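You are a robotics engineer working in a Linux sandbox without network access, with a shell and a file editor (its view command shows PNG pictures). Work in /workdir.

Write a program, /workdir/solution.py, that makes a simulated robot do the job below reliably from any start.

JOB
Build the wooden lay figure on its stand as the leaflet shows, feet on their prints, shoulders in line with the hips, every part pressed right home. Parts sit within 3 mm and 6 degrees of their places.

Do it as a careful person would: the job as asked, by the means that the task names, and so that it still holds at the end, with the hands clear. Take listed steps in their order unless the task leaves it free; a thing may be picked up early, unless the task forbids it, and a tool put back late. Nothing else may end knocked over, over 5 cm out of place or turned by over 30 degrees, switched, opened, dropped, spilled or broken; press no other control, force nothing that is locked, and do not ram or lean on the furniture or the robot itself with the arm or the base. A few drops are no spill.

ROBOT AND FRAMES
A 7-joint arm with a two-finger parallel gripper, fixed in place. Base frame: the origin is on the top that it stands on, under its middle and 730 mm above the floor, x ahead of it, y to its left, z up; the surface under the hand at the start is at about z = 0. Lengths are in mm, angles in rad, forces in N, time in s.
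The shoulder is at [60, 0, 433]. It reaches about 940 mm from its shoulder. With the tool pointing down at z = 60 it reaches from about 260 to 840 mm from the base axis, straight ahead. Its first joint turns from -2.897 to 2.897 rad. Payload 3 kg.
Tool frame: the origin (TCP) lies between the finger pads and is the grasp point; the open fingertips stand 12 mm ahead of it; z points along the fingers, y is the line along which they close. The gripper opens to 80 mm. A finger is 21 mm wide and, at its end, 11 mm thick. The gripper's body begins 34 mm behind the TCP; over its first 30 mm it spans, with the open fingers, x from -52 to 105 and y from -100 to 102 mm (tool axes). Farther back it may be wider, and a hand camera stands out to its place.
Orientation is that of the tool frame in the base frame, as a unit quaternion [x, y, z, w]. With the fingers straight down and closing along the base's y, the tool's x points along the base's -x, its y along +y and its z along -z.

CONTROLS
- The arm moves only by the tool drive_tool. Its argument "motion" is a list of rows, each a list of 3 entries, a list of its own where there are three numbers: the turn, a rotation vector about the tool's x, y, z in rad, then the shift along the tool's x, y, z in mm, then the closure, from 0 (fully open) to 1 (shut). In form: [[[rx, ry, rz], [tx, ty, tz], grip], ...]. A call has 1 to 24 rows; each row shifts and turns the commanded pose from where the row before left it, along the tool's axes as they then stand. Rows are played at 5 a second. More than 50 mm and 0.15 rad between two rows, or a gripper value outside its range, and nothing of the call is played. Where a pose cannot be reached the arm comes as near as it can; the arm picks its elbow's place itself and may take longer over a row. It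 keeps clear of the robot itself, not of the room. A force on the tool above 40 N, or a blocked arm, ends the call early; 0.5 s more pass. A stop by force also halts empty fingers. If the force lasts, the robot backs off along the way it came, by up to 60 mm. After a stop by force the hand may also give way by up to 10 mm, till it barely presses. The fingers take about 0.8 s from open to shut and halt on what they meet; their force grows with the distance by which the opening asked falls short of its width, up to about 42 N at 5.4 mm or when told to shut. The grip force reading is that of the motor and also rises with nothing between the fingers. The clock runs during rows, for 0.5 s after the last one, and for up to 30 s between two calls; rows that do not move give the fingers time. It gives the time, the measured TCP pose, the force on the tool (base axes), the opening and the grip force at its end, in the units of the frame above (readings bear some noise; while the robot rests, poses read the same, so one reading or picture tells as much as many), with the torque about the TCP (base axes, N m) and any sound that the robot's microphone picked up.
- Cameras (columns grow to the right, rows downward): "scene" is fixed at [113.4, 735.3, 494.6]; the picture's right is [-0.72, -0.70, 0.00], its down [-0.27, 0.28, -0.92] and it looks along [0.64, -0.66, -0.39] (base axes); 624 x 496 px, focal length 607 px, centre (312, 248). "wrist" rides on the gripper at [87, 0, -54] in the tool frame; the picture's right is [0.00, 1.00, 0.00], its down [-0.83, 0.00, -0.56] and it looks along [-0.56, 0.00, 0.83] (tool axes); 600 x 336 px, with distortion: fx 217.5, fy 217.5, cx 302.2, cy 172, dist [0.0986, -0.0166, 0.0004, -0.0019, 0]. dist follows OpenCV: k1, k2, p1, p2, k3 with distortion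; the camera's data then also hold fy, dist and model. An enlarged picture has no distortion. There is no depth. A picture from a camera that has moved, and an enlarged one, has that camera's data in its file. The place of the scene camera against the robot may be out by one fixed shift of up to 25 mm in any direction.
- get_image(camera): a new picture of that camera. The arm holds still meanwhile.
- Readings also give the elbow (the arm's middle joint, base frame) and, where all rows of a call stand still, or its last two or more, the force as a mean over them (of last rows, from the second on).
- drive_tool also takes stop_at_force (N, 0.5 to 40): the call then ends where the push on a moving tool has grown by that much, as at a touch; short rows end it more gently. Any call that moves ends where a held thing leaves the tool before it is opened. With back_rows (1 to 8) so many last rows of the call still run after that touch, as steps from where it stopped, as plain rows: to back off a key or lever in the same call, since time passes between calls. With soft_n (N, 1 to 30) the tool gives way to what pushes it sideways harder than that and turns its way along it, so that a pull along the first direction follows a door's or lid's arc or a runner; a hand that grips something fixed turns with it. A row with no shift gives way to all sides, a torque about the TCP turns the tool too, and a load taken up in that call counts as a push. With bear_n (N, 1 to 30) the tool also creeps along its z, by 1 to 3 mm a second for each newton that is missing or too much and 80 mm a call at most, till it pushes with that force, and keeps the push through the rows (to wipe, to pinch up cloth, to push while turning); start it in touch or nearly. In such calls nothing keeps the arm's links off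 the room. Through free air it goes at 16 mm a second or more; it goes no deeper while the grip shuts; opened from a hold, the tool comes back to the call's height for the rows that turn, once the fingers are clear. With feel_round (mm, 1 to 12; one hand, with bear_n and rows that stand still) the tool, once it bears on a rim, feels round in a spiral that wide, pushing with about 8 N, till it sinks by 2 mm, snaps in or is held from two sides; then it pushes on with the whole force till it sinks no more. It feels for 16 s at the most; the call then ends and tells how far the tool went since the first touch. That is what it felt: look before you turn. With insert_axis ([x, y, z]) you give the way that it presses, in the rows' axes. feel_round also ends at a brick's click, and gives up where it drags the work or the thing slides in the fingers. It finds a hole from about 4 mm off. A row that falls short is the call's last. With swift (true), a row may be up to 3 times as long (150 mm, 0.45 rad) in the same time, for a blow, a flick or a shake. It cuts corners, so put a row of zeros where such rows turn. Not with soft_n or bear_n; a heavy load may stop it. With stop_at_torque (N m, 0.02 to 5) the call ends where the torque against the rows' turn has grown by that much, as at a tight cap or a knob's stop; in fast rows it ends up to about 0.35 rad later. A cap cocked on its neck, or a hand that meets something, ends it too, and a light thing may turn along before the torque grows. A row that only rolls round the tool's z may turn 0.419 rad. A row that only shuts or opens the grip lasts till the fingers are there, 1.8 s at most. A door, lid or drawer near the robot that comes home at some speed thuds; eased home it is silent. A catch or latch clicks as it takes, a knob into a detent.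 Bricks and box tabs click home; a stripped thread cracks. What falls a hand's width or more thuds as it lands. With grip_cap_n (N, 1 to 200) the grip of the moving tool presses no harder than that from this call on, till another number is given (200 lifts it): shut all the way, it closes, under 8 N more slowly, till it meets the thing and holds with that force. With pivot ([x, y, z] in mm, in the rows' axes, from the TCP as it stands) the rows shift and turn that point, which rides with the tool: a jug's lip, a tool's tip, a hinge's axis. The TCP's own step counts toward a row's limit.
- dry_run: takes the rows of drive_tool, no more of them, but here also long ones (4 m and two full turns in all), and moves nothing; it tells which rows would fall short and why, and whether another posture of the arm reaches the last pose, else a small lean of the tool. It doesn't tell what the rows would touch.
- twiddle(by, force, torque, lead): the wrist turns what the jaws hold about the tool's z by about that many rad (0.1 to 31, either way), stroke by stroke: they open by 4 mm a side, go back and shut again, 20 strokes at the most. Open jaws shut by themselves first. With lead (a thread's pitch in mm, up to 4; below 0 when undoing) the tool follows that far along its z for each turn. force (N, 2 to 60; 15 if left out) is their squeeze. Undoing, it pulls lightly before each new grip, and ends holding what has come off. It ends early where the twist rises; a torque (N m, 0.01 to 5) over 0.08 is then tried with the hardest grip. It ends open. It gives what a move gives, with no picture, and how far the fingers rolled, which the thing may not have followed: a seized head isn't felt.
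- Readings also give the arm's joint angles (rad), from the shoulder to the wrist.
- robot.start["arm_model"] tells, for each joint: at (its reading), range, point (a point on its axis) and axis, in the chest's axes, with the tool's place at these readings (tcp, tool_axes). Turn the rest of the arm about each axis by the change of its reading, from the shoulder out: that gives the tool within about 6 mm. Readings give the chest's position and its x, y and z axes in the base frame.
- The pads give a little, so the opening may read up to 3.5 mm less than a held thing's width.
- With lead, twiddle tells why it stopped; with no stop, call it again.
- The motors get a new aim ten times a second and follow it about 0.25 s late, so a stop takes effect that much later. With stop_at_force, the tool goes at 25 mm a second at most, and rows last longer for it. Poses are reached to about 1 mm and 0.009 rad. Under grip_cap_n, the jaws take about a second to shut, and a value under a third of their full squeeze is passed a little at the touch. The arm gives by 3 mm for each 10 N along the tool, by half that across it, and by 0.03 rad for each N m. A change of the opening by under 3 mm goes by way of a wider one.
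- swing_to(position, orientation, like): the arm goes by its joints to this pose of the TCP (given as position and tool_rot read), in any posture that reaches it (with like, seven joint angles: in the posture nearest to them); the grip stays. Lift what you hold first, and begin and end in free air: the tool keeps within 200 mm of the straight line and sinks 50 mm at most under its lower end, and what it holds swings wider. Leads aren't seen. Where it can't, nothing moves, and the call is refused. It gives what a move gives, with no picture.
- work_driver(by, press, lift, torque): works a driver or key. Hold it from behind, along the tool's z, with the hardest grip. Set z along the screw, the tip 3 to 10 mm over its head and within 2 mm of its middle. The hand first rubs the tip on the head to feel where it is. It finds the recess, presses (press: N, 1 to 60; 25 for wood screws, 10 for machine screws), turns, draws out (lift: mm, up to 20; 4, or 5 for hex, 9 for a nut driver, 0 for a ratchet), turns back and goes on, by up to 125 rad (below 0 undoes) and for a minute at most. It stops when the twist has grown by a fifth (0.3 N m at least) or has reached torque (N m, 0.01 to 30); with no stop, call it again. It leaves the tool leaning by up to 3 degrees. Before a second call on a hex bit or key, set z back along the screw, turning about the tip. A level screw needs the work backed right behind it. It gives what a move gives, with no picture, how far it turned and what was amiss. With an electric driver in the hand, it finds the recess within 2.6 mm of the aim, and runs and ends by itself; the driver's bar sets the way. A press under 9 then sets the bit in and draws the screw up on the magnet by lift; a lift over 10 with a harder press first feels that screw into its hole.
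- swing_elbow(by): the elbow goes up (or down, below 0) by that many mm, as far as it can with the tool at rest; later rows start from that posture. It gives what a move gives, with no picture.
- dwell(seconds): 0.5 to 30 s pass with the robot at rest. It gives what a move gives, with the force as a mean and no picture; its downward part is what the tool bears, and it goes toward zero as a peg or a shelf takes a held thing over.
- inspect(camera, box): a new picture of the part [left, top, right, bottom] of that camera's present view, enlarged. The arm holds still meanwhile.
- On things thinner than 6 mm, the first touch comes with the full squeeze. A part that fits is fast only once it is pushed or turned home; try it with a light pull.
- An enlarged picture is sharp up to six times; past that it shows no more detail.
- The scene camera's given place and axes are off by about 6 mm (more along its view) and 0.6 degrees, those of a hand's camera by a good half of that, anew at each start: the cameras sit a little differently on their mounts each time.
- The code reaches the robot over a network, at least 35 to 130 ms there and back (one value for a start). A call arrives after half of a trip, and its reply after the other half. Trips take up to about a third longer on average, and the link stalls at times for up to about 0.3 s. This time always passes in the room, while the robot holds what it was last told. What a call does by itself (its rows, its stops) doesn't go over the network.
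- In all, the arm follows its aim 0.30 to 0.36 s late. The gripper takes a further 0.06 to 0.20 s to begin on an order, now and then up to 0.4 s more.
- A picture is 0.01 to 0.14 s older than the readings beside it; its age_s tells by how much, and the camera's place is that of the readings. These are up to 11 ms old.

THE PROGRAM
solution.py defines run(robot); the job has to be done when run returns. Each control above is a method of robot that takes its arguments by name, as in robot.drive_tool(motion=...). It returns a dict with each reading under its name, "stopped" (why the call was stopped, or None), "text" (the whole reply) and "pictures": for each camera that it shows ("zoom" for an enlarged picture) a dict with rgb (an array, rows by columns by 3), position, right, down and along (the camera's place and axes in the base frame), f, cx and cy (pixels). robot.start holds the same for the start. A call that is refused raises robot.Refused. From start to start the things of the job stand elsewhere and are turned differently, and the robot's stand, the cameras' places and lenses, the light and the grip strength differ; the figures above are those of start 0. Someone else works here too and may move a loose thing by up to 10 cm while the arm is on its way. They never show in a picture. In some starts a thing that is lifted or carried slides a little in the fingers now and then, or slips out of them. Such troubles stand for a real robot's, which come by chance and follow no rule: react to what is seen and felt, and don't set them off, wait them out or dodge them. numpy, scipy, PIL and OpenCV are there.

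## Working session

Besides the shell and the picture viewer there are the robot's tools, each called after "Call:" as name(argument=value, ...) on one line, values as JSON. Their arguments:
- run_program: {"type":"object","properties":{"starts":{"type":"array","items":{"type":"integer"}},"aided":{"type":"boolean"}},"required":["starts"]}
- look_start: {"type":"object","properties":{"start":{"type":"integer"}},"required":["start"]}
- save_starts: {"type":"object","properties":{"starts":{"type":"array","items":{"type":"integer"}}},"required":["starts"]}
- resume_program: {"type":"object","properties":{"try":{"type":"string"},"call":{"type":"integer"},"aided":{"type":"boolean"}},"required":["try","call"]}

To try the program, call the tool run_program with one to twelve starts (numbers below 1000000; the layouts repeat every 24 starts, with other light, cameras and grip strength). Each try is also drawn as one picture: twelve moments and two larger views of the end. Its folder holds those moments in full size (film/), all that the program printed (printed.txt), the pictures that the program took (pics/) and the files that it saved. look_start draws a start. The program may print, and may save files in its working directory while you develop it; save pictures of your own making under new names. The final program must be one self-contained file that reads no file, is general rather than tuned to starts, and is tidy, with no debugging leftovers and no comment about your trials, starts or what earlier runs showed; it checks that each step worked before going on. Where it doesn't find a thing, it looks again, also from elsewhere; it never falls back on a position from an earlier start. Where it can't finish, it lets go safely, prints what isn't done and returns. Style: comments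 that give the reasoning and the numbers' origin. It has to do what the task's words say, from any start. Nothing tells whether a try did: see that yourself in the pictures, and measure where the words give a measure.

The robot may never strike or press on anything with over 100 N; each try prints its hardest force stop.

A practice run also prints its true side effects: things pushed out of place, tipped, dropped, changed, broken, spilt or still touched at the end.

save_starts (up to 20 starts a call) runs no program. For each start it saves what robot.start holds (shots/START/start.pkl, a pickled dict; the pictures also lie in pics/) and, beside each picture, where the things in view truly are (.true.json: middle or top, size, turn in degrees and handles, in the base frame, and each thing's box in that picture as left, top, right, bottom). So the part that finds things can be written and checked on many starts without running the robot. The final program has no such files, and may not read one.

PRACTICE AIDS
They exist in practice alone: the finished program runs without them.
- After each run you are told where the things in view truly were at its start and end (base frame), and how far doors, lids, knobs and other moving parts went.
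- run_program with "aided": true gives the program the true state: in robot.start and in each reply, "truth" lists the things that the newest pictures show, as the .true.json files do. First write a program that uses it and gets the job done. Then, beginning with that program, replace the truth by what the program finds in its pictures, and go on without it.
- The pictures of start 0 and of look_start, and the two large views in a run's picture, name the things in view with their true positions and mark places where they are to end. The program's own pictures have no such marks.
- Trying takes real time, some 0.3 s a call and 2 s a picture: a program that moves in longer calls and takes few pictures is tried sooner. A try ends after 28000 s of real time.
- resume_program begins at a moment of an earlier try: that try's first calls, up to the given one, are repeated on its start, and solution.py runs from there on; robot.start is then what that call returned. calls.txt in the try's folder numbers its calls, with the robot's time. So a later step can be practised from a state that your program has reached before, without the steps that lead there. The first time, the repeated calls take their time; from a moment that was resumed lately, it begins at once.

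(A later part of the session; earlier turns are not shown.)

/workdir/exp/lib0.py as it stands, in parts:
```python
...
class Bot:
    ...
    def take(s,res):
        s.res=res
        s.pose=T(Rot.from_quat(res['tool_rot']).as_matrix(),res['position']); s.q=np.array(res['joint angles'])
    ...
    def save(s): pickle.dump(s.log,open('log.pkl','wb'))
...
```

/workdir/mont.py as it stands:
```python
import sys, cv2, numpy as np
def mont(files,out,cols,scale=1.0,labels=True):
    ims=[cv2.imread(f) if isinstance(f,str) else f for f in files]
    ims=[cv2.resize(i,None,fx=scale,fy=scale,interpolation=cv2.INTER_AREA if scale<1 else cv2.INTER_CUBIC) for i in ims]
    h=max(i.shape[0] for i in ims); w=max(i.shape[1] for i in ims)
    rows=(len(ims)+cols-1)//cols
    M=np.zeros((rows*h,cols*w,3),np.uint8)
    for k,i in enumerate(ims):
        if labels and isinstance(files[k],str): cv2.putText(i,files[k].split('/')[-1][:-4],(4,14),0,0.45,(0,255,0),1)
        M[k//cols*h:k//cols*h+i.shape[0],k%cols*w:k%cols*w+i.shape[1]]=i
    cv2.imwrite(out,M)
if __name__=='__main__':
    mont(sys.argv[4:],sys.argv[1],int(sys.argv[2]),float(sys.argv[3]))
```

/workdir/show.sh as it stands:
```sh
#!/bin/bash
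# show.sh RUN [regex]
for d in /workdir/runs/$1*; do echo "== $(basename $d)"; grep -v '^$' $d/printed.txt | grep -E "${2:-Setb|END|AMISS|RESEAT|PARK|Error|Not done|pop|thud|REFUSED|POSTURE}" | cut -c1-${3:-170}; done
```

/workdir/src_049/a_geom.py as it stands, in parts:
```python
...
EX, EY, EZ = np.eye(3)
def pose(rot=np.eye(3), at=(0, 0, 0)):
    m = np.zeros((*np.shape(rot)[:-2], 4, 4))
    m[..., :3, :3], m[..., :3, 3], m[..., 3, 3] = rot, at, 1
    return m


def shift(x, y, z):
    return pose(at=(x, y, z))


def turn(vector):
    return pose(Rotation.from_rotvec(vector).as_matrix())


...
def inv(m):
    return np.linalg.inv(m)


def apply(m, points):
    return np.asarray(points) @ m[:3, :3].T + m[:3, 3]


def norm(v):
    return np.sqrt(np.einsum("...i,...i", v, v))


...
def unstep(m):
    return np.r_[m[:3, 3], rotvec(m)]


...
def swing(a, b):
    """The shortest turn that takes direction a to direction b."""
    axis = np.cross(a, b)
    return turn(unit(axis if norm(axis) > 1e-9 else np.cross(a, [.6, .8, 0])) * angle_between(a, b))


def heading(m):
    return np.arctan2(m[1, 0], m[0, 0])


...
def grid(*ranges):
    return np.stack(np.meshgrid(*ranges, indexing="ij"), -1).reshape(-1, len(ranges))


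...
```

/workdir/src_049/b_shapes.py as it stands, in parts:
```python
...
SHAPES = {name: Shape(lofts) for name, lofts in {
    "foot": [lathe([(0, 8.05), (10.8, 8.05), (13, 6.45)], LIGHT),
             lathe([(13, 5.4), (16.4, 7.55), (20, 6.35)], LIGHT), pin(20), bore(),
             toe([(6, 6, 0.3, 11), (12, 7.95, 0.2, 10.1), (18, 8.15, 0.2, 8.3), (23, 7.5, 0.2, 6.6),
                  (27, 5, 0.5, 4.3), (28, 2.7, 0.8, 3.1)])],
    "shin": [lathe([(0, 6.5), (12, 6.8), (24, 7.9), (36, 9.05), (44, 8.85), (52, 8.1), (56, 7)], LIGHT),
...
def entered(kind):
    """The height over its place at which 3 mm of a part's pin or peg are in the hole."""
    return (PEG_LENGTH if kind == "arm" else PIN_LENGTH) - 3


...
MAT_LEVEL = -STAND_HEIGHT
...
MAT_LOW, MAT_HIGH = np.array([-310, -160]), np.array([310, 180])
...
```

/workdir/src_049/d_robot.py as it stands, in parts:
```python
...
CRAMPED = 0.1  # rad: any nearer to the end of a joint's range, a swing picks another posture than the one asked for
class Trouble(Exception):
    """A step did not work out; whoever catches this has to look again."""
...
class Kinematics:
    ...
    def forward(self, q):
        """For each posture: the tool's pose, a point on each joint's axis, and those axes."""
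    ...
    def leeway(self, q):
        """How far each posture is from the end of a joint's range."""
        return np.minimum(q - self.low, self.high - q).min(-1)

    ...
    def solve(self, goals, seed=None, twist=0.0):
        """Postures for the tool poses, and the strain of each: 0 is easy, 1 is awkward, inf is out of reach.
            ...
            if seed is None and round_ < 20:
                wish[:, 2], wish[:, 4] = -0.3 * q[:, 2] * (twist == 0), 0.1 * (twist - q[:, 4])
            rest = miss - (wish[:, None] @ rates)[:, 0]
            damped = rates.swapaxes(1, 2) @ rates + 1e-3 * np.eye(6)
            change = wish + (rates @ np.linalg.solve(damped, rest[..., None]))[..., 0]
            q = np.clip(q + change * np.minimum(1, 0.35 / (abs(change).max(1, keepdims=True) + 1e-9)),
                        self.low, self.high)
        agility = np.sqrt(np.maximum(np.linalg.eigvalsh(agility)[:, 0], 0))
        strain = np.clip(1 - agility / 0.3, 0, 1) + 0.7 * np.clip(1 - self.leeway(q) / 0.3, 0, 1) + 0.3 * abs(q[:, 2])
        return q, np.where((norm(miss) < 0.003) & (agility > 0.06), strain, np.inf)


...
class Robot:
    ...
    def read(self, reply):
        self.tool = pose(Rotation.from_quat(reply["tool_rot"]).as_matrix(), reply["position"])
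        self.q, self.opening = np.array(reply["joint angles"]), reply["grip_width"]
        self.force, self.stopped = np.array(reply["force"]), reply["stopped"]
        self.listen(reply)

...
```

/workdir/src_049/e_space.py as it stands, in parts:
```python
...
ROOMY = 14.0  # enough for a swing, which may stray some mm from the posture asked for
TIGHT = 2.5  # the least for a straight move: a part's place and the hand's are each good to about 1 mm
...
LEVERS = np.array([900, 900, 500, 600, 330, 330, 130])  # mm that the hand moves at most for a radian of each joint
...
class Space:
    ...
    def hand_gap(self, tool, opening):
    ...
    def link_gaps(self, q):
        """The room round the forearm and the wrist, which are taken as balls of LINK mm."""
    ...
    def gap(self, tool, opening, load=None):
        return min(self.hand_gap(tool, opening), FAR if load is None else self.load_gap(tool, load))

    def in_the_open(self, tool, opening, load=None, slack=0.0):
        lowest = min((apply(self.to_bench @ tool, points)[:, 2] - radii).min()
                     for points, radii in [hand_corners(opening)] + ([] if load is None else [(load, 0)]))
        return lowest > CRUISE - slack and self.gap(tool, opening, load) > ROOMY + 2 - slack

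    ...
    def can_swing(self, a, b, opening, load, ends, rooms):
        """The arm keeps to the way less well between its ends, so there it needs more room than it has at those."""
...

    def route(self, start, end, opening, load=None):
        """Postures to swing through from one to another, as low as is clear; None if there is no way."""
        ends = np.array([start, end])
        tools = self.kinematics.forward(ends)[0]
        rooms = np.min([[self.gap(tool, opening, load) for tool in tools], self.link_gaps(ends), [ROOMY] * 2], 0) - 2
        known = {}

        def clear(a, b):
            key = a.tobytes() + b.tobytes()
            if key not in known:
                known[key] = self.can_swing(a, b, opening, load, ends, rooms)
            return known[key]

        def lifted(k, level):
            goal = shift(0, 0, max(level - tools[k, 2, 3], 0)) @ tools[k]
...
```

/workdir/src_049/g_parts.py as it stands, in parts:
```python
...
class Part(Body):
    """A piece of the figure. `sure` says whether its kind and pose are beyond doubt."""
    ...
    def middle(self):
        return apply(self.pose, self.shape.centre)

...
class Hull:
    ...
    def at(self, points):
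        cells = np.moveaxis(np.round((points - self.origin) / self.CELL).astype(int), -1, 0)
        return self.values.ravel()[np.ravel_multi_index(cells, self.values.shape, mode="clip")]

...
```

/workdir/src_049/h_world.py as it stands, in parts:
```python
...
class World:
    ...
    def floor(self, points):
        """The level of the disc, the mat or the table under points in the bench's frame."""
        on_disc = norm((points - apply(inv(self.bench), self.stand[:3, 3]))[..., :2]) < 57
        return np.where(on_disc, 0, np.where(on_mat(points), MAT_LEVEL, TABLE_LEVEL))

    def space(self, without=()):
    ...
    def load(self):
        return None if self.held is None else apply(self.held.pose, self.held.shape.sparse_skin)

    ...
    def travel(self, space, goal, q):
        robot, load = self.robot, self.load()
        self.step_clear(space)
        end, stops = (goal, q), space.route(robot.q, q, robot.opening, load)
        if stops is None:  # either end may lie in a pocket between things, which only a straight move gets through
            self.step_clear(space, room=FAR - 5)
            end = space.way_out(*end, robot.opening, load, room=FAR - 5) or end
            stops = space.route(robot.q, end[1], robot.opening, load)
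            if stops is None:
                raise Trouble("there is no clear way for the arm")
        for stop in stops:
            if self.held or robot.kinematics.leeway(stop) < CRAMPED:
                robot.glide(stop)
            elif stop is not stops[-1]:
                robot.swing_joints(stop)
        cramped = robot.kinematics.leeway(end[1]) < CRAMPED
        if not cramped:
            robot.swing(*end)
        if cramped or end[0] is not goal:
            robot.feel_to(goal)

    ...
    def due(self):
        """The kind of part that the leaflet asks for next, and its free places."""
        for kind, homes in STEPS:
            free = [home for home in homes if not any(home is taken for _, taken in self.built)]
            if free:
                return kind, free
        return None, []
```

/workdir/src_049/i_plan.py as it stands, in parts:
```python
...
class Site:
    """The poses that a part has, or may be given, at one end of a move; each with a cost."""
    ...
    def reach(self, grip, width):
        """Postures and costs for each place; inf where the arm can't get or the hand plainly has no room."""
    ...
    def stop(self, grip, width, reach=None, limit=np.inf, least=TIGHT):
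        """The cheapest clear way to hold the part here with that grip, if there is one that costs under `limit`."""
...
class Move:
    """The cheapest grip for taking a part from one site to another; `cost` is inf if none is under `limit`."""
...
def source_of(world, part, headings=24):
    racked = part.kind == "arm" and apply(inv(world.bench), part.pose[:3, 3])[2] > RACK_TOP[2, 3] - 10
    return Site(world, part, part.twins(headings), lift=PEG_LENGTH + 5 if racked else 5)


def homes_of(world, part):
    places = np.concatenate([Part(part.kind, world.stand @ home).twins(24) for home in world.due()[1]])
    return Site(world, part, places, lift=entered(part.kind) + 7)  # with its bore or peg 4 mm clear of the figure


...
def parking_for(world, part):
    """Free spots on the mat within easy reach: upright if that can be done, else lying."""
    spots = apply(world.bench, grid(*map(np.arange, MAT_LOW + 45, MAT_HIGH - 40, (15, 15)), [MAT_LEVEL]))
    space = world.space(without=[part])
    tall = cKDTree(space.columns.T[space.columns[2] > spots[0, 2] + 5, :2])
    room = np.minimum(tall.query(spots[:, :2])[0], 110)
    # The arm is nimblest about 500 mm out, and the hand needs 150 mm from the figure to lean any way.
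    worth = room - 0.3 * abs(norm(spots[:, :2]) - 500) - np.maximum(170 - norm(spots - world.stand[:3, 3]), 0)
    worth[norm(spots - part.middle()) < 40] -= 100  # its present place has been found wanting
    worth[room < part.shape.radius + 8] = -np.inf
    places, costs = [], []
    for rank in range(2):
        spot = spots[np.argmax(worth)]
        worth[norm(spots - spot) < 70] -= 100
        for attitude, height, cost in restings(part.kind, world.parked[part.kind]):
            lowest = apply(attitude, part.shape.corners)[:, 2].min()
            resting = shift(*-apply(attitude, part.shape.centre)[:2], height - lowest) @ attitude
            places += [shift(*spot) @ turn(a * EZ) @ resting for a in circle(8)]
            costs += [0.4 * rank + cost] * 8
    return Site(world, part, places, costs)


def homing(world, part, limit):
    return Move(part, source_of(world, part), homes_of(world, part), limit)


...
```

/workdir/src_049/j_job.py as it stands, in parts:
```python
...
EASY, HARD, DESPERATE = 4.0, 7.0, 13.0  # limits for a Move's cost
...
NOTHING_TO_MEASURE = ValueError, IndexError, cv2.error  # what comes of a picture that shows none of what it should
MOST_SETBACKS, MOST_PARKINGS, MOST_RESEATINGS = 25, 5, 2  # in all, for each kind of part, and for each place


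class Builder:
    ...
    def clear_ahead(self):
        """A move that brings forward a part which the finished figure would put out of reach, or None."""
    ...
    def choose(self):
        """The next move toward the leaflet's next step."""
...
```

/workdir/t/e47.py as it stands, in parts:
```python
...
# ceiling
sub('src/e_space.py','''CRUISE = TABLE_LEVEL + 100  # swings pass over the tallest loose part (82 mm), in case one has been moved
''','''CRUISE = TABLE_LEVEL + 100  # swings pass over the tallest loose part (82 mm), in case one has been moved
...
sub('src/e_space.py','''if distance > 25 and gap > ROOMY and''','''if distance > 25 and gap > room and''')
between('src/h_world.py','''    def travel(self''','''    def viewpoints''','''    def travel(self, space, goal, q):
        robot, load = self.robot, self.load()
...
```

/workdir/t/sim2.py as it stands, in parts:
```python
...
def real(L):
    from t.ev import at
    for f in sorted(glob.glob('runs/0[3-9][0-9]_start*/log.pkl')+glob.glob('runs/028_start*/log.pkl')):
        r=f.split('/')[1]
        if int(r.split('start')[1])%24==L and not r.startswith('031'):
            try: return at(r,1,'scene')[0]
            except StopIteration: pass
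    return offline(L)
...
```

```bash
cd /workdir && cat > t/drops.py <<'E'
from t.ev import *
import glob,re,os
for f in sorted(glob.glob('runs/*/printed.txt')):
    d=os.path.dirname(f); txt=open(f).read()
    if 'left the tool' not in txt or not os.path.exists(d+'/log.pkl'): continue
    r=os.path.basename(d)
    try: D=pickle.load(open(d+'/log.pkl','rb'))
    except Exception as e: print(r,'nolog'); continue
    for m in re.finditer(r'#(\d+) t\d+ +\. drive_tool stopped in row \d+: the held',txt):
        c=int(m[1])
        ev=[e for e in D['ev'] if e[0]!='truth']
        tr=next((e for e in ev if e[1]>=c and e[0]=='trouble'),None)
        fe=[e for e in ev if e[1]<=c and e[0]=='fetch'][-1]
        if tr is None: continue
        st=tr[2]; B=inv(st['bench']); kind=st['held'][0] if st['held'] else '?'
        p=apply(B,st['tool'][:3,3])
        sv=next((e for e in ev if e[1]>=c and e[0]=='survey'),None)
        new=[]
        if sv:
            for k,P,s in sv[2]['loose']:
                if k==kind and not any(k==k2 and norm(P[:3,3]-P2[:3,3])<6 for k2,P2,_ in st['loose']): new.append((np.round(apply(B,P[:3,3])),round(P[2,2],1)))
        print(r,c,kind,'lost at',np.round(p),'found',new, 'table',np.round(st['table']).tolist())
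E
./py t/drops.py; for r in 045 046 047 048; do ./show.sh $r 'FETCH' | grep -c FETCH;  ./show.sh $r 'PARK' | grep -c PARK; done
```

```text
040_start20 126 foot lost at [278. 100.  68.] found [(array([286., 102., -20.]), np.float64(1.0))] table [[-710.0, -560.0], [438.0, 221.0]]
040_start20 168 foot lost at [  3.   6. 109.] found [(array([-122.,  144.,  -10.]), np.float64(-0.1))] table [[-710.0, -560.0], [441.0, 221.0]]
040_start21 198 thigh lost at [-54. -92. 139.] found [(array([ -68., -105.,  -20.]), np.float64(1.0))] table [[-710.0, -560.0], [441.0, 221.0]]
041_start113 515 arm lost at [-155.  100.  138.] found [(array([-121.,  126.,  -11.]), np.float64(0.0))] table [[-710.0, -560.0], [441.0, 221.0]]
041_start113 629 arm lost at [  3.  24. 293.] found [(array([ 267., -110.,  -11.]), np.float64(0.0))] table [[-710.0, -560.0], [444.0, 221.0]]
047_start121 98 foot lost at [-152.  136.   56.] found [(array([-158.,  148.,  -20.]), np.float64(1.0))] table [[-710.0, -560.0], [441.0, 221.0]]
047_start121 205 shin lost at [180.  20. 121.] found [(array([202.,  20., -19.]), np.float64(1.0))] table [[-710.0, -560.0], [444.0, 221.0]]
048_start134 180 shin lost at [ 38. 146. 110.] found [(array([ 22., 161.,  -8.]), np.float64(-0.3))] table [[-710.0, -560.0], [441.0, 221.0]]
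048_start142 468 neck lost at [-184.  -16.  105.] found [(array([-186.,  -16.,  -19.]), np.float64(1.0))] table [[-710.0, -560.0], [441.0, 221.0]]
0
0
0
0
144
9
165
6
```

```bash
cd /workdir && ls runs/049_start1001/film; python3 - <<'E'
from PIL import Image
ims=[Image.open(f'runs/049_start1001/pics/{n}_zoom.png').convert('RGB') for n in ('099','102','104','106')]
W=640
ims=[i.resize((W,int(i.height*W/i.width))) for i in ims]
H=max(i.height for i in ims[:2])+max(i.height for i in ims[2:])
o=Image.new('RGB',(2*W,H))
o.paste(ims[0],(0,0));o.paste(ims[1],(W,0));h=max(i.height for i in ims[:2]);o.paste(ims[2],(0,h));o.paste(ims[3],(W,h))
o.save('v/m1001.png')
E
```

```text
00_0s.png
01_53s.png
02_153s.png
03_275s.png
04_434s.png
05_666s.png
06_985s.png
07_1212s.png
08_1505s.png
09_1951s.png
10_2403s.png
11_2879s.png
```

View /workdir/v/m1001.png

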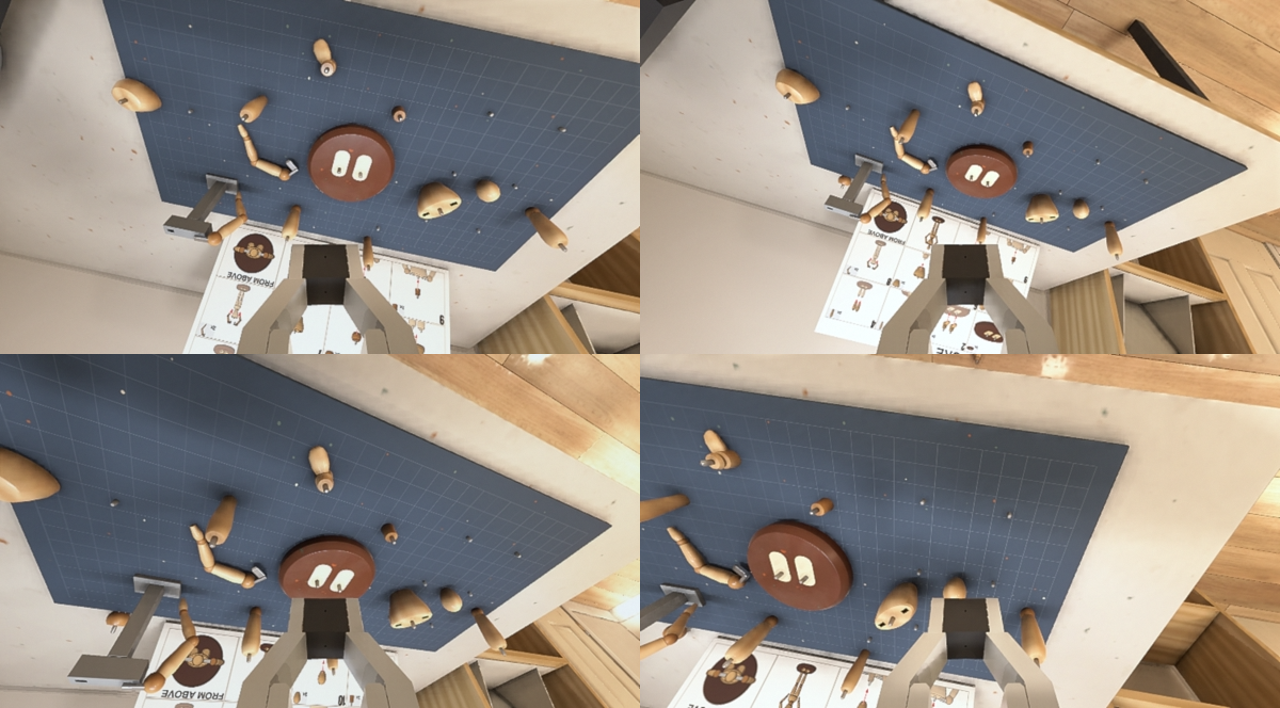

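```bash
cd /workdir && ./show.sh 048_start137 'FETCH|PARK|Setb|mount' 150 | head -20; for r in 047 048; do ./show.sh $r 'FETCH|PARK' 150 | grep -B1 PARK | grep FETCH; done
```

```text
== 048_start137
#59 t110 FETCH foot [611. 631.  24.] cost 3.2 w15 c-6,7 t34>35 skew 0 to [491. 349.  28.]
#71 t162   PARK
Setback: the foot needs another grip.
#104 t223 FETCH foot [250. 283.  24.] cost 0.8 w15 c0,8 t0>0 skew 0 to [491. 350.  28.]
#114 t256   mount cost 0.1 tilt 1
#136 t291 FETCH foot [349. 387.  25.] cost 0.8 w15 c0,8 t1>0 skew 0 to [471. 329.  28.]
#147 t312   mount cost 0.0 tilt 1
#167 t338 FETCH shin [629. 285.  42.] cost 0.0 w18 c0,2 t0>0 skew 0 to [491. 350.  48.]
#180 t359   mount cost 0.0 tilt 1
#204 t395 FETCH shin [345. 294.  42.] cost 0.0 w18 c0,2 t0>0 skew 0 to [470. 328.  47.]
#215 t411   mount cost 0.0 tilt 1
#234 t440 FETCH thigh [683. 522.  46.] cost 0.3 w23 c0,2 t24>23 skew 0 to [490. 349. 103.]
#250 t483   mount cost 0.1 tilt 25
#273 t516 FETCH thigh [509. 219.  46.] cost 0.0 w23 c0,2 t0>0 skew 0 to [470. 329. 104.]
#285 t536   mount cost 0.0 tilt 1
#304 t559 FETCH pelvis [248. 161.  27.] cost 1.5 w33 c0,7 t22>23 skew 0 to [481. 339. 168.]
#319 t587   mount cost 0.1 tilt 24
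#337 t610 FETCH waist [434.  49.  17.] cost 2.7 w26 c-3,8 t9>34 skew 0 to [480. 339. 196.]
#352 t642   mount cost 0.9 tilt 36
#209 t335 FETCH head [872. 150.  26.] cost 0.9 w25 c-3,2 t25>23 skew 0 to [365. 225.   9.]
#47 t62 FETCH foot [441. 596.   8.] cost 3.4 w15 c-6,8 t6>55 skew 0 to [281. 328.  13.]
#430 t762 FETCH arm [415. 216.  15.] cost 4.4 w15 c0,8 t4>0 skew 14 to [286. 434.  17.]
#491 t888 FETCH arm [240. 417.  16.] cost 5.4 w14 c-6,7 t2>90 skew 0 to [422. 423. 257.]
#387 t674 FETCH arm [244. 299.  15.] cost 6.9 w15 c-3,8 t2>0 skew 42 to [186. 464.  16.]
#76 t164 FETCH thigh [848.  55.  45.] cost 0.2 w23 c0,2 t24>23 skew 0 to [376. 225.   8.]
#373 t646 FETCH arm [240. 128.  15.] cost 5.6 w15 c-3,8 t42>45 skew 14 to [432. 322.  17.]
#506 t901 FETCH neck [193. 116.   7.] cost 4.9 w13 c0,8 t11>15 skew 0 to [415. 262.  16.]
#609 t1108 FETCH head [426. 120.  26.] cost 1.0 w25 c-3,2 t10>12 skew 0 to [530. 151. 274.]
#391 t655 FETCH arm [494. -23.  15.] cost 3.0 w14 c-3,8 t9>0 skew 0 to [467. 257.  17.]
#413 t693 FETCH arm [308. 200.  16.] cost 4.5 w13 c0,10 t17>14 skew 0 to [123. 330.  17.]
#553 t972 FETCH head [248. 266.  20.] cost 4.0 w25 c3,5 t7>0 skew 0 to [158. 334.  21.]
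#59 t110 FETCH foot [611. 631.  24.] cost 3.2 w15 c-6,7 t34>35 skew 0 to [491. 349.  28.]
#180 t295 FETCH head [898. 132.  25.] cost 1.5 w25 c0,2 t37>34 skew 0 to [425. 175.   8.]
#82 t183 FETCH shin [802. 218.  42.] cost 0.1 w18 c0,2 t12>12 skew 0 to [420. 275.   9.]
```

```bash
cd /workdir && ./show.sh 048_start137 '.' 170 | sed -n 1,22p; cat t/sim2.py; cat py; sed -n 1,30p dev.py
```

```text
== 048_start137
#18 t28 bench [481.12 339.2   28.36][45.1  0.   0. ]
#26 t41 leaflet True
#57 t110 survey 41s 13 of 13 strays 0 chest[579 417] pelvis[248 161] thigh[683 522] thigh[509 219] head[602 479] shin[345 294] shin[629 285] foot[611 631] foot[349 387] n
#59 t110 scene True [23.4 24.1  4. ]
#59 t110 FETCH foot [611. 631.  24.] cost 3.2 w15 c-6,7 t34>35 skew 0 to [491. 349.  28.]
#64 t150   refit 0.72 [0.7 0.4 0.1]
#69 t162   lifted w 14.6
#71 t162   measure 0.78 slide [-0.   0.1 -0.3] [-1.5 -0.5  1.1] w 14.6 
#71 t162   PARK
#80 t184     . drive_tool stopped in row 6: the force on the tool changed by F [-0.4, -0.5, 0.7] w 14.6 []
#82 t191 TROUBLE
Setback: the foot needs another grip.
#104 t223 survey 13s 13 of 13 strays 0 chest[578 417] pelvis[248 161] thigh[683 522] thigh[509 219] head[602 478] shin[345 294] shin[629 285] foot[349 387] neck[448 426] 
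#104 t223 FETCH foot [250. 283.  24.] cost 0.8 w15 c0,8 t0>0 skew 0 to [491. 350.  28.]
#108 t247   refit 0.71 [-1.4  0.1 -0.3]
#112 t256   lifted w 13.2
#114 t256   measure 0.76 slide [-1.   0.3  1.1] [-0.7  0.7 -0.4] w 13.2 
#114 t256   mount cost 0.1 tilt 1
#121 t269   measure 0.71 slide [-1.1  0.3  1.2] [-0.6  1.2 -1.3] w 13.2 
#124 t273   measure 0.70 slide [-0.9  0.3  1.1] [-0.3  0.6 -2.7] w 13.2 fig 0.67/163 stand [-0.3  0.  -0.5] y0.0
#131 t284     . drive_tool  F [-0.1, -2.7, 7.7] w 12.8 ['heard: snap']
from t.sim import *
def play(w,verbose=True):
    b=Builder.__new__(Builder); b.world=w; b.robot=w.robot; b.looked_ahead=False; w.parked=Counter(); o=[]
    for n in range(22):
        kind,homes=w.due()
        if not kind: break
        if not any(p.kind==kind for p in w.loose): o.append(kind+' missing'); w.built.append((kind,homes[0])); continue
        t=time.time()
        try: m=b.clear_ahead() or b.choose()
        except Trouble as e:
            p=next(p for p in w.loose if p.kind==kind); o.append('**FAIL %s@%s (%.0fs)'%(kind,np.round(p.middle()[:2]).astype(int),time.time()-t)); w.loose.remove(p); w.built.append((kind,homes[0])); continue
        h=min(homes,key=lambda h:norm((w.stand@h-m.leave.place)[:3,3])); home=m.part.kind==kind and norm((w.stand@h-m.leave.place)[:3,3])<1
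        if m.cost>3 or not home: o.append('%s%s@%s %s (%.0fs)'%('' if home else 'PARK ',m.part.kind,np.round(m.part.middle()[:2]).astype(int),desc(m),time.time()-t))
        w.loose.remove(m.part)
        if home: w.built.append((kind,h))
        else:
            pl=m.leave.place; w.parked[m.part.kind]+=1
            if m.part.kind=='arm' and abs(pl[2,1])<.9:
                c=apply(pl,SHAPES['arm'].centre); ax=unit((pl[:3,:3]@(ELBOW-SHOULDER))*[1,1,0]); R=swing(pl[:3,1],np.sign(pl[2,1])*EZ)@pose(pl[:3,:3])
                pl=shift(c[0],c[1],16)@R@shift(*-SHAPES['arm'].centre); o[-1]+=' tumble'
            if m.part.kind=='foot' and .8<pl[2,2]<.99: pl=shift(*pl[:2,3],8)@turn(heading(pl)*EZ); o[-1]+=' topple'
            w.loose.append(Part(m.part.kind,pl))
    return o
def real(L):
    from t.ev import at
    for f in sorted(glob.glob('runs/0[3-9][0-9]_start*/log.pkl')+glob.glob('runs/028_start*/log.pkl')):
        r=f.split('/')[1]
        if int(r.split('start')[1])%24==L and not r.startswith('031'):
            try: return at(r,1,'scene')[0]
            except StopIteration: pass
    return offline(L)
if __name__=='__main__':
  for L in map(int,sys.argv[1:]):
    t0=time.time(); o=play(real(L)); print(L,'%.0fs'%(time.time()-t0),' | '.join(o),flush=True)
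#!/bin/bash
cd /workdir; PYTHONPATH=$PYTHONPATH:/workdir exec python3 "$@"
import pickle,glob,sys,time
def load(*mods):
    for m in mods: exec(compile(open(glob.glob(f'/workdir/src/{m}*.py')[0]).read(),m,'exec'),globals())
load(*[f[len('/workdir/src/'):][:2] for f in sorted(glob.glob('/workdir/src/*.py'))])
np.set_printoptions(suppress=True,precision=2,linewidth=170)
from mont import mont
def campose(p):
    U,_,V=np.linalg.svd(np.c_[p['right'],p['down'],p['along']]); return pose(U@V,p['position'])
MOUNT0=pose(Rotation.from_euler('ZYX',[90,0,-34.2],degrees=True).as_matrix(),[87,0,-54])
def logviews(run,mount=MOUNT0,sfix=np.eye(4)):
    out=[]
    for l in pickle.load(open(glob.glob(f'/workdir/runs/{run}*/log.pkl')[0],'rb')):
        C=campose(l['pic']); tool=l['pose'].copy()
        if l['cam']=='wrist': tool[:3,:3]=C[:3,:3]@MOUNT0[:3,:3].T; C=tool@mount
        else: C=C@sfix
        v=View(l['cam'],l['pic'],C,tool,l['w']); v.tag=l['tag']; out.append(v)
    return out
def overlay(view,bodies,others=(),k=2,most=400):
    im=cv2.resize(view.rgb[:,:,::-1].copy(),None,fx=k,fy=k,interpolation=cv2.INTER_CUBIC)
    for b in bodies:
        own,px,n,w,st=outline_in(view,b,hand_blockers(view)+[(o.shape,o.place_in(view)) for o in [*bodies,*others] if o is not b],most)
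        for p,ww in zip(px,w): cv2.circle(im,tuple(int(x) for x in ((p+.5)*k-.5)*8),6,(0,255,0) if ww==1 else (255,255,0),-1,cv2.LINE_AA,3)
    return im
def fmt(m): return str(np.round(m[:3,3],2))+str(np.round(Rotation.from_matrix(m[:3,:3]).as_euler('ZYX',degrees=True),2))
def shapefit(make,x0,groups,rounds=(1.5,1,.7,.5),sig=1.0):
    """groups: list of (body, views). Alternates pose fits and a shape step."""
    x=np.array(x0,float); sig=np.broadcast_to(sig,x.shape)
    for s in rounds:
        sh=Shape(make(x)); A=[];r=[];W=[]
        alt=[Shape(make(x+.1*e*np.minimum(sig,1)),gap=.25) for e in np.eye(len(x))]; base=Shape(make(x),gap=.25)
```

```bash
cd /workdir && cat t/sim.py | head -40; cat > t/f17.py <<'E'
from t.ev import *
w0,_=at('048_start137',59,'fetch')
p=min((p for p in w0.loose if p.kind=='foot'),key=lambda p:norm(p.middle()[:2]-[611,631]))
m=homing(w0,p,HARD); print(m.cost,m.contact,m.take.cost,m.leave.cost,m.leave.opening)
w,_=at('048_start137',71,'measure')
s=homes_of(w,w.held)
for name,g in (('plan',m.final),('meas',inv(w.held.pose))):
    q,c=s.reach(g,m.width); k=np.argsort(c)[:4]; print(name,c[k])
    for i in k:
        tool=s.places[i]@g
        print([round(float(s.space.hand_gap(tool,o)),1) for o in (m.width+16,m.width+8,m.width)], round(float(s.space.hand_gap(shift(0,0,s.lift)@tool,m.width)),1))
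    st=s.stop(g,m.width,limit=HARD,least=TIGHT-1); print(st and st.cost)
E
./py t/f17.py
```

```text
from dev import *
import os
class C: pass
def offline(L):
    c=C(); c.start=pickle.load(open(f'shots/{L}/start.pkl','rb')); c.start.setdefault('stopped',None); c.start.setdefault('text','')
    w=World(Robot(c)); T=truth_of(L); nm=lambda t:t['name'].split()[-1].replace('ball','waist').replace('piece','neck')
    st=([t for t in T if nm(t)=='stand']+[dict(t,centre=apply(shift(*t['centre'])@turn(np.radians(t['yaw']-180)*EZ),[0,-10,0])) for t in T if nm(t)=='mat'])[0]; w.bench=shift(*st['centre'][:2],28)@turn(np.radians(st['yaw']-180)*EZ)
    w.stand=w.bench
    lf=([t for t in T if nm(t)=='leaflet']+[dict(centre=apply(w.bench,[0,-301,0]),yaw=st['yaw'])])[0]; w.leaflet=shift(*lf['centre'][:2],0)@turn(np.radians(lf['yaw']-180)*EZ)@shift(0,96.5,0)
    w.table=np.array([[-710,-480],[440,220.]])
    if os.path.exists(f't/parts{L}.pkl'): w.loose=[Part(k,p) for k,p in pickle.load(open(f't/parts{L}.pkl','rb'))]
    else:
        w.loose=[]
        for t in T:
            k=nm(t)
            if k not in SHAPES: continue
            if k=='arm':
                if t['tilt']<10: w.loose.append(Part(k,min((w.bench@s for s in RACK_SLOTS),key=lambda p:norm(p[:3,3]-t['centre']))))
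                else: w.loose.append(Part(k,shift(*t['centre'])@turn(np.radians(t['yaw'])*EZ)@turn(np.pi/2*EX)@shift(*-SHAPES[k].centre)))
            else: w.loose.append(Part(k,shift(*t['centre'])@turn(np.radians(t['yaw']-180)*EZ)@shift(*-SHAPES[k].centre)))
    return w
def desc(m):
    if not np.isfinite(m.cost): return 'NONE'
    tl=lambda s:np.degrees(np.arccos(np.clip(-s.tool[2,2],-1,1)))
    return '%.1f w%.0f c%d,%d t%d>%d'%(m.cost,m.width,m.contact[0],m.contact[2],tl(m.take),tl(m.leave))
def advance(w,kind):
    for k,homes in STEPS:
        if k==kind: break
        w.built+=[(k,h) for h in homes]; w.loose=[p for p in w.loose if p.kind!=k]
def topview(w,extra=(),k=.62):
    sp=w.space(); P=sp.columns.T; im=np.zeros((int(1150*k),int(950*k),3),np.uint8)
    f=lambda p:np.clip(np.c_[(p[:,0]-50)*k,(750-p[:,1])*k].astype(int),0,[im.shape[1]-1,im.shape[0]-1])
    P=P[np.argsort(P[:,2])]; c=cv2.applyColorMap(np.clip(P[:,2]*.8+30,0,255).astype(np.uint8)[:,None],cv2.COLORMAP_TURBO)[:,0]
    u=f(P); im[u[:,1],u[:,0]]=c
    for p in w.loose: cv2.putText(im,p.kind,tuple((f(p.middle()[None])[0]+[8,-8]).tolist()),0,.4,(255,255,255))
    for e in extra:
        for q in f(e): cv2.circle(im,tuple(q.tolist()),1,(255,0,255))
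    return im
if __name__=='__main__':
  for L in map(int,sys.argv[1:]):
3.173321744834047 [-6  0  7] 0.9402615663686542 1.0851009947919232 31.1
plan [ 1. inf]
[10.5, 10.0, 6.3] 16.9
[10.5, 10.2, 6.4] 16.9
1.0645026895562402
meas [inf inf]
[10.0, 9.9, 6.2] 16.7
[10.0, 9.9, 6.2] 16.5
None
```

```bash
cd /workdir && cat >> t/f17.py <<'E'
K=w.robot.kinematics
print(K.low,K.high)
for g in (m.final,inv(w.held.pose)):
    q,st=K.solve(s.places@g); print(q,st,K.leeway(q)); print([unstep(inv(a)@b) for a,b in zip(K.forward(q)[0],s.places@g)])
print(m.take.empty[1],m.leave.laden[1])
E
./py t/f17.py | tail -12
```

```text
meas [inf inf]
[10.0, 9.9, 6.2] 16.7
[10.0, 9.9, 6.2] 16.5
None
[-2.81 -1.68 -2.81  0.15 -2.81 -0.53 -3.6 ] [2.81 1.68 2.81 2.99 2.81 3.07 2.03]
[[ 1.36  0.99 -0.55  2.35 -0.   -0.53 -2.27]
 [ 1.17  0.96 -0.34  2.26  0.27 -0.52 -2.64]] [ inf 0.78] [0.   0.01]
[array([-2.24,  2.66, -0.01,  0.02,  0.01, -0.  ]), array([ 0., -0.,  0., -0.,  0., -0.])]
[[ 1.29  0.94 -0.47  2.36  0.12 -0.53 -2.45]
 [ 1.29  1.   -0.51  2.27 -0.   -0.53 -2.33]] [inf inf] [0. 0.]
[array([-4.74,  0.5 ,  5.6 ,  0.04,  0.03,  0.  ]), array([-0.91,  0.96, -0.11,  0.01,  0.01,  0.  ])]
[ 1.09  1.08 -0.3   1.47 -0.31  0.08 -2.31] [ 1.27  0.71 -0.45  2.41  0.27 -0.41 -2.69]
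```

```bash
cd /workdir && nproc && cat > t/carry.py <<'E'
from t.sim2 import *
def run(L):
    w=real(L); b=Builder.__new__(Builder); b.world=w; b.robot=w.robot; b.looked_ahead=False; w.parked=Counter(); o=[]
    K=w.robot.kinematics
    for n in range(22):
        kind,homes=w.due()
        if not kind: break
        if not any(p.kind==kind for p in w.loose): w.built.append((kind,homes[0])); continue
        try: m=b.clear_ahead() or b.choose()
        except Trouble as e:
            p=next(p for p in w.loose if p.kind==kind); o.append('FAIL '+kind); w.loose.remove(p); w.built.append((kind,homes[0])); continue
        h=min(homes,key=lambda h:norm((w.stand@h-m.leave.place)[:3,3])); home=m.part.kind==kind and norm((w.stand@h-m.leave.place)[:3,3])<1
        w.loose.remove(m.part)
        load=apply(inv(m.final),m.part.shape.sparse_skin)
        stops=w.space().route(m.take.laden[1],m.leave.laden[1],m.width,load)
        if stops is None: o.append(m.part.kind+' noroute')
        else:
            Q=[m.take.laden[1]]+stops; Q=np.concatenate([np.linspace(a,c,40) for a,c in zip(Q,Q[1:])])
            P=apply(inv(w.bench),K.forward(Q)[0][:,:3,3]); e=np.minimum(221-P[:,1],440-P[:,0]); ends=min(e[0],e[-1]); src=221-apply(inv(w.bench),m.part.middle())[1]
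            ln=norm(np.diff(P,axis=0)).sum()
            tag=''
            if e.min()<min(src,100)-15: tag+=' EDGE %.0f (src %.0f, out %.0f)'%(e.min(),src,e[0])
            if P[:,2].max()>max(P[0,2],P[-1,2])+50: tag+=' HIGH %.0f>%.0f>%.0f'%(P[0,2],P[:,2].max(),P[-1,2])
            if not home: tag+=' PARK %s->%s'%(np.round(apply(inv(w.bench),m.part.middle())[:2]),np.round(apply(inv(w.bench),m.leave.place[:3,3])[:2]))
            if tag: o.append('%s %.1f len %.0f%s'%(m.part.kind,m.cost,ln,tag))
        if home: w.built.append((kind,h))
        else:
            pl=m.leave.place; w.parked[m.part.kind]+=1
            if m.part.kind=='arm' and abs(pl[2,1])<.9:
                c=apply(pl,SHAPES['arm'].centre); R=swing(pl[:3,1],np.sign(pl[2,1])*EZ)@pose(pl[:3,:3])
                pl=shift(c[0],c[1],16)@R@shift(*-SHAPES['arm'].centre)
            if m.part.kind=='foot' and .8<pl[2,2]<.99: pl=shift(*pl[:2,3],8)@turn(heading(pl)*EZ)
            w.loose.append(Part(m.part.kind,pl))
    return o
if __name__=='__main__':
  for L in map(int,sys.argv[1:]):
    t0=time.time(); o=run(L); print(L,'%.0fs'%(time.time()-t0),' | '.join(o),flush=True)
E
seq 0 23 | OMP_NUM_THREADS=1 timeout 570 xargs -P $(nproc) -n1 ./py t/carry.py 2>&1 | sort -n | tee v/carry0.txt
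```

```text
2
0 129s head 1.1 len 590 EDGE 57 (src 171, out 171) PARK [241.  50.]->[-265.  125.] | waist 2.4 len 637 HIGH 102>417>227 | arm 0.8 len 477 HIGH 173>365>275
1 153s foot 3.3 len 362 PARK [153. 210.]->[-150.  134.] | chest 1.8 len 739 EDGE -2 (src 256, out 272) HIGH 119>370>270 | arm 0.9 len 505 HIGH 192>381>275
2 88s thigh 0.2 len 318 HIGH 128>263>200 | arm 6.2 len 652 EDGE 78 (src 375, out 366) HIGH 94>274>93 PARK [-137. -154.]->[-70. 104.] | arm 5.0 len 1099 EDGE -70 (src 96, out 82) HIGH 89>592>248 | neck 0.8 len 586 EDGE 20 (src 149, out 149) HIGH 90>382>286
3 89s thigh 0.0 len 321 HIGH 129>264>200 | arm 3.1 len 868 HIGH 96>349>93 PARK [-304. -114.]->[-70. 104.] | arm 5.0 len 1069 EDGE -63 (src 96, out 82) HIGH 89>573>248
4 72s thigh 0.0 len 333 HIGH 129>264>201 | arm 1.1 len 485 HIGH 178>371>274 | arm 5.0 len 446 HIGH 113>243>108 PARK [-141.  -50.]->[-66. 125.] | arm 5.2 len 426 EDGE 47 (src 96, out 88) HIGH 103>277>220 | head 0.3 len 475 HIGH 95>410>309
5 62s thigh 0.2 len 394 HIGH 129>264>200 | arm 1.1 len 482 HIGH 178>369>277 | head noroute
6 62s arm 2.0 len 586 EDGE 80 (src 305, out 305) | arm 1.8 len 487 HIGH 181>378>277
7 125s thigh 0.1 len 471 EDGE 74 (src 181, out 181) PARK [240.  40.]->[-205.  125.] | thigh 0.0 len 356 HIGH 128>263>200 | chest 0.6 len 890 HIGH 133>400>258 | arm 3.8 len 912 EDGE 70 (src 326, out 362) HIGH 100>361>96 PARK [ -75. -105.]->[-240.  160.] | arm 5.1 len 1151 EDGE -75 (src 96, out 104) HIGH 102>578>241 | head 0.8 len 652 HIGH 111>457>308
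8 106s thigh 0.2 len 437 HIGH 125>260>200 | arm 5.4 len 230 EDGE 78 (src 243, out 218) PARK [-290.  -22.]->[-99. 172.] | arm 5.0 len 964 EDGE 36 (src 96, out 97) HIGH 93>510>241 | neck 4.9 len 962 EDGE 15 (src 268, out 247) HIGH 94>222>92 PARK [-333.  -47.]->[-115.  112.] | head noroute
9 67s arm 2.0 len 597 HIGH 175>377>275 | arm 1.8 len 484 HIGH 176>374>277
10 104s head 1.0 len 709 EDGE 9 (src 138, out 138) HIGH 101>232>97 PARK [277.  83.]->[-205.  125.] | arm 2.5 len 655 EDGE 78 (src 344, out 370) HIGH 94>273>93 PARK [ -86. -123.]->[-84. 172.] | arm 5.0 len 759 EDGE -32 (src 96, out 112) HIGH 97>414>215 | arm 1.7 len 592 HIGH 199>398>275
11 48s arm 1.1 len 482 HIGH 178>371>277
```

```bash
cd /workdir && pkill -f t/carry.py; cat t/edit.py; cat > /tmp/e1.py <<'E'
from t.edit import *
import inspect
E
grep -n "seed" src/*.py | grep -v '"""' | head -20; grep -n "parking_for\|\.setbacks" src/*.py exp/t2.py t/*.py | cut -c1-160
```

```text
def sub(f,a,b,n=1):
    f='/workdir/'+f; s=open(f).read(); assert s.count(a)>=1,(f,a)
    assert n!=1 or s.count(a)==1,(f,a,s.count(a))
    open(f,'w').write(s.replace(a,b))
def between(f,a,b,new):
    """replace from the start of a up to the start of b"""
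    f='/workdir/'+f; s=open(f).read(); i=s.index(a); j=len(s) if b is None else s.index(b,i+1)
    open(f,'w').write(s[:i]+new+s[j:])
src/d_robot.py:68:    def solve(self, goals, seed=None, twist=0.0):
src/d_robot.py:71:        They lie near the `seed` posture or, without one, have the forearm rolled by about `twist`.
src/d_robot.py:75:        q = self.guess(goals, twist) if seed is None else np.tile(seed, (len(goals), 1))
src/d_robot.py:82:            if seed is not None and abs(miss).max() < 1e-4:
src/d_robot.py:88:            if seed is None and round_ < 20:
src/i_plan.py:185:def parking_for(world, part):
src/i_plan.py:212:    return Move(part, source_of(world, part), parking_for(world, part), limit)
src/i_plan.py:219:    return Move(part, source_of(bold, part, 72), parking_for(world, part), limit, range(4, 100, 4), range(5, 45, 5))
src/j_job.py:19:        self.setbacks = self.setbacks_at_grip = 0
src/j_job.py:24:        while not self.finished and self.setbacks < MOST_SETBACKS:
src/j_job.py:29:                self.setbacks, self.surveyed = self.setbacks + 1, False
src/j_job.py:154:        self.move, self.setbacks_at_grip = move, self.setbacks
src/j_job.py:203:            if self.setbacks < self.setbacks_at_grip + 2:
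src/j_job.py:323:        stop = parking_for(world, held).stop(inv(held.pose), self.move.width) or self.move.take
exp/t2.py:93:        dump('end',G['b'].world); P('END built',len(G['b'].world.built),'setbacks',G['b'].setbacks,'open',G['b'].open_joints(),'cpu %.0f'%time.proc
t/e2.py:224:def parking_for(world, part):
t/e2.py:250:    return Move(part, source_of(world, part), parking_for(world, part), limit)
t/e44.py:17:    return Move(part, source_of(bold, part, 72), parking_for(world, part), limit)
t/e45.py:16:sub(F,'''source_of(bold, part, 72), parking_for(world, part), limit)''','''source_of(bold, part, 72), parking_for(world, part), limit, range(4, 100,
t/e47.py:79:            if self.setbacks < self.setbacks_at_grip + 2:
t/e6.py:2:between('src/i_plan.py','def restings(kind):','def parking_for(','''def restings(kind):
t/k.py:6:    n=Move(p,source_of(w,p),parking_for(w,p),12)
t/k8.py:4:src=source_of(w,p); tg=parking_for(w,p); hm=homes_of(w,p)
t/l13.py:7:S=parking_for(w,p); n=len(S.places)//2; print(S.places[0][:3,3],S.places[n][:3,3])
t/l13.py:9:S=parking_for(w,p2); print(S.places[0][:3,3],S.places[n][:3,3])
t/x57.py:9:    t=time.time(); src=Site(w,p,p.twins(n)); mv=Move(p,src,parking_for(w,p),13)
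t/y5.py:5:src=source_of(w,p); par=parking_for(w,p)
```

```bash
cd /workdir && cat > t/e60.py <<'E'
from t.edit import *
F='src/e_space.py'
sub(F,'''    def route(self, start, end, opening, load=None):
        """Postures to swing through from one to another, as low as is clear; None if there is no way."""
        ends = np.array([start, end])
        tools = self.kinematics.forward(ends)[0]
        rooms = np.min([[self.gap(tool, opening, load) for tool in tools], self.link_gaps(ends), [ROOMY] * 2], 0) - 2
        known = {}
''','''    def rooms(self, ends, opening, load):
        """The clearance that can be asked for at the two ends of a way."""
        gaps = [self.gap(tool, opening, load) for tool in self.kinematics.forward(ends)[0]]
        return np.min([gaps, self.link_gaps(ends), [ROOMY] * 2], 0) - 2

    def route(self, start, end, opening, load=None):
        """Postures to swing through from one to another, as low as is clear; None if there is no way."""
        ends = np.array([start, end])
        tools, rooms, known = self.kinematics.forward(ends)[0], self.rooms(ends, opening, load), {}
''')
s=open(F).read().rstrip('\n')+'''

    def taut(self, start, stops, opening, load):
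        """The route drawn as straight as is clear. Its arcs may lead high up, or out over the floor."""
        kinematics, ends = self.kinematics, np.array([start, stops[-1]])
        limits, path, changed = (opening, load, ends, self.rooms(ends, opening, load)), [start], False
        for stop in stops:
            path += list(np.linspace(path[-1], stop, int(abs(stop - path[-1]) @ LEVERS / 500) + 2)[1:])
        for _, k in itertools.product(range(10), range(1, len(path) - 1)):
            before, tool, behind = kinematics.forward(np.array(path[k - 1:k + 2]))[0]
            chord = (behind - before)[:3, 3]
            share = np.clip((tool - before)[:3, 3] @ chord / (chord @ chord + 1e-9), 0.3, 0.7)
            pull = (before - tool)[:3, 3] + share * chord
            # All the way to the chord, else half of it, else only sideways.
            for way in (way for way in (pull, pull / 2, pull * [1, 1, 0]) if norm(way) > (8 if changed else 20)):
                (q,), (strain,) = kinematics.solve(shift(*way) @ tool, path[k])
                if (strain < np.inf and kinematics.leeway(q) > CRAMPED
                        and self.in_the_open(shift(*way) @ tool, opening, load, slack=4)
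                        and self.can_swing(path[k - 1], q, *limits) and self.can_swing(q, path[k + 1], *limits)):
                    path[k], changed = q, True
                    break
        return path[1:] if changed else stops
'''
open(F,'w').write(s)
sub('src/h_world.py','''                raise Trouble("there is no clear way for the arm")
''','''                raise Trouble("there is no clear way for the arm")
        if self.held:  # should it slip out, it has to land on the table and stay there
            stops = space.taut(robot.q, stops, robot.opening, load)
''')
F='src/i_plan.py'
sub(F,'''def parking_for(world, part):
    """Free spots on the mat within easy reach: upright if that can be done, else lying."""
    spots = apply(world.bench, grid(*map(np.arange, MAT_LOW + 45, MAT_HIGH - 40, (15, 15)), [MAT_LEVEL]))
    space = world.space(without=[part])
''','''def parking_for(world, part, origin):
    """Free spots on the mat within easy reach: upright if that can be done, else lying."""
    local = grid(*map(np.arange, MAT_LOW + 45, MAT_HIGH - 40, (15, 15)), [MAT_LEVEL])
    spots, space = apply(world.bench, local), world.space(without=[part])
''')
sub(F,'''    worth[norm(spots - part.middle()) < 40] -= 100  # its present place has been found wanting
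''','''    # A short way and a spot well in from the table's edge leave less to go wrong.
    worth -= 0.06 * norm(spots - origin) + 0.4 * np.maximum(130 - (world.table[1] - local[:, :2]).min(1), 0)
    worth[norm(spots - origin) < 40] -= 100  # its present place has been found wanting
''')
sub(F,'''parking_for(world, part), limit)

''','''parking_for(world, part, part.middle()), limit)

''')
sub(F,'''    return Move(part, source_of(bold, part, 72), parking_for(world, part), limit, range(4, 100, 4), range(5, 45, 5))''',
'''    return Move(part, source_of(bold, part, 72), parking_for(world, part, part.middle()), limit,
                tilts=range(4, 100, 4), skews=range(5, 45, 5))''')
sub(F,'''    return Site(world, part, places, lift=entered(part.kind) + 7)  # with its bore or peg 4 mm clear of the figure''',
'''    return Site(world, part, places, lift=entered(part.kind) + 7)  # with its bore or peg 4 mm clear of the figure''')
F='src/j_job.py'
sub(F,'''        stop = parking_for(world, held).stop(inv(held.pose), self.move.width) or self.move.take
''','''        site = parking_for(world, held, self.move.part.middle())
        stop = site.stop(inv(held.pose), self.move.width) or self.move.take
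''')
sub(F,'''MOST_SETBACKS, MOST_PARKINGS, MOST_RESEATINGS = 25, 5, 2  # in all, for each kind of part, and for each place
''','''MOST_SETBACKS, MOST_REPEATS = 25, 7  # in all, and the very same one in a row
MOST_PARKINGS, MOST_RESEATINGS = 5, 2  # for each kind of part, and for each place
''')
sub(F,'''        self.setbacks = self.setbacks_at_grip = 0
''','''        self.setbacks, self.setbacks_at_grip = [], 0
''')
sub(F,'''        while not self.finished and self.setbacks < MOST_SETBACKS:
''','''        while not self.finished and len(self.setbacks) < MOST_SETBACKS:
''')
sub(F,'''                self.setbacks, self.surveyed = self.setbacks + 1, False
''','''                self.surveyed = False
                self.setbacks.append((str(trouble), len(self.world.built)))
                if self.setbacks[-MOST_REPEATS:] == self.setbacks[-1:] * MOST_REPEATS:
                    return
''')
sub(F,"self.move, self.setbacks_at_grip = move, self.setbacks","self.move, self.setbacks_at_grip = move, len(self.setbacks)")
sub(F,"if self.setbacks < self.setbacks_at_grip + 2:","if len(self.setbacks) < self.setbacks_at_grip + 2:")
sub('exp/t2.py',"'setbacks',G['b'].setbacks,","'setbacks',len(G['b'].setbacks),")
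sub('src/d_robot.py','''        strain = np.clip(1 - agility / 0.3, 0, 1) + 0.7 * np.clip(1 - self.leeway(q) / 0.3, 0, 1) + 0.3 * abs(q[:, 2])
''','''        # At the very end of a joint's range, the least correction of the pose may be out of reach.
        tightness = np.interp(self.leeway(q), [0, 0.06, 0.3], [1.7, 0.55, 0])
        strain = np.clip(1 - agility / 0.3, 0, 1) + tightness + 0.3 * abs(q[:, 2])
''')
sub('t/carry.py',"""        else:
            Q=[m.take.laden[1]]+stops;""","""        else:
            t1=time.time(); stops=w.space().taut(m.take.laden[1],stops,m.width,load); t1=time.time()-t1; ns+=len(stops); tt=max(tt,t1)
            Q=[m.take.laden[1]]+stops;""")
sub('t/carry.py',"    K=w.robot.kinematics\n","    K=w.robot.kinematics; ns=tt=0\n")
sub('t/carry.py',"    return o\n","    return o+['stops %d cpu %.1f'%(ns,tt)]\n")
E
./py t/e60.py && ./build.sh && python3 t/lint.py; echo 2 3 7 10 17 1 | tr ' ' '\n' | OMP_NUM_THREADS=1 timeout 570 xargs -P 2 -n1 ./py t/carry.py 2>&1 | sort -n
```

```text
2260 solution.py
unused ['run']
2255 def run(robot):
1 146s foot 3.3 len 313 PARK [153. 210.]->[-150.  119.] | arm 0.9 len 400 HIGH 192>372>275 | stops 52 cpu 2.9
2 116s arm 6.2 len 488 HIGH 94>302>92 PARK [-137. -154.]->[-38. -99.] | arm 5.1 len 1026 EDGE -21 (src 336, out 317) HIGH 100>367>239 | stops 68 cpu 9.8
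3 111s arm 3.1 len 746 HIGH 96>328>93 PARK [-304. -114.]->[-85.  89.] | arm 5.0 len 603 EDGE 20 (src 111, out 97) HIGH 89>367>248 | stops 60 cpu 4.7
7 147s thigh 0.1 len 471 EDGE 74 (src 181, out 181) PARK [240.  40.]->[-205.  125.] | chest 0.6 len 629 HIGH 133>346>258 | arm 3.8 len 738 EDGE 71 (src 326, out 362) HIGH 100>318>96 PARK [ -75. -105.]->[-240.  160.] | arm 5.1 len 655 EDGE 9 (src 96, out 104) HIGH 102>371>241 | head 0.8 len 652 HIGH 111>457>308 | stops 75 cpu 5.2
10 114s head 1.3 len 533 EDGE 28 (src 138, out 138) PARK [277.  83.]->[-205.  110.] | arm 2.5 len 520 EDGE 82 (src 344, out 370) HIGH 94>273>93 PARK [ -86. -123.]->[-84. 172.] | arm 5.0 len 478 EDGE 9 (src 96, out 112) HIGH 97>298>215 | arm 1.7 len 485 HIGH 199>380>275 | stops 58 cpu 3.8
17 90s foot 2.4 len 515 PARK [298. 115.]->[-205.  135.] | arm 4.8 len 794 EDGE 79 (src 231, out 231) HIGH 116>461>94 PARK [-124.  -10.]->[-146.   63.] | arm 5.0 len 475 EDGE 1 (src 111, out 110) HIGH 89>297>239 | arm 0.8 len 400 HIGH 192>372>275 | stops 61 cpu 3.2
```

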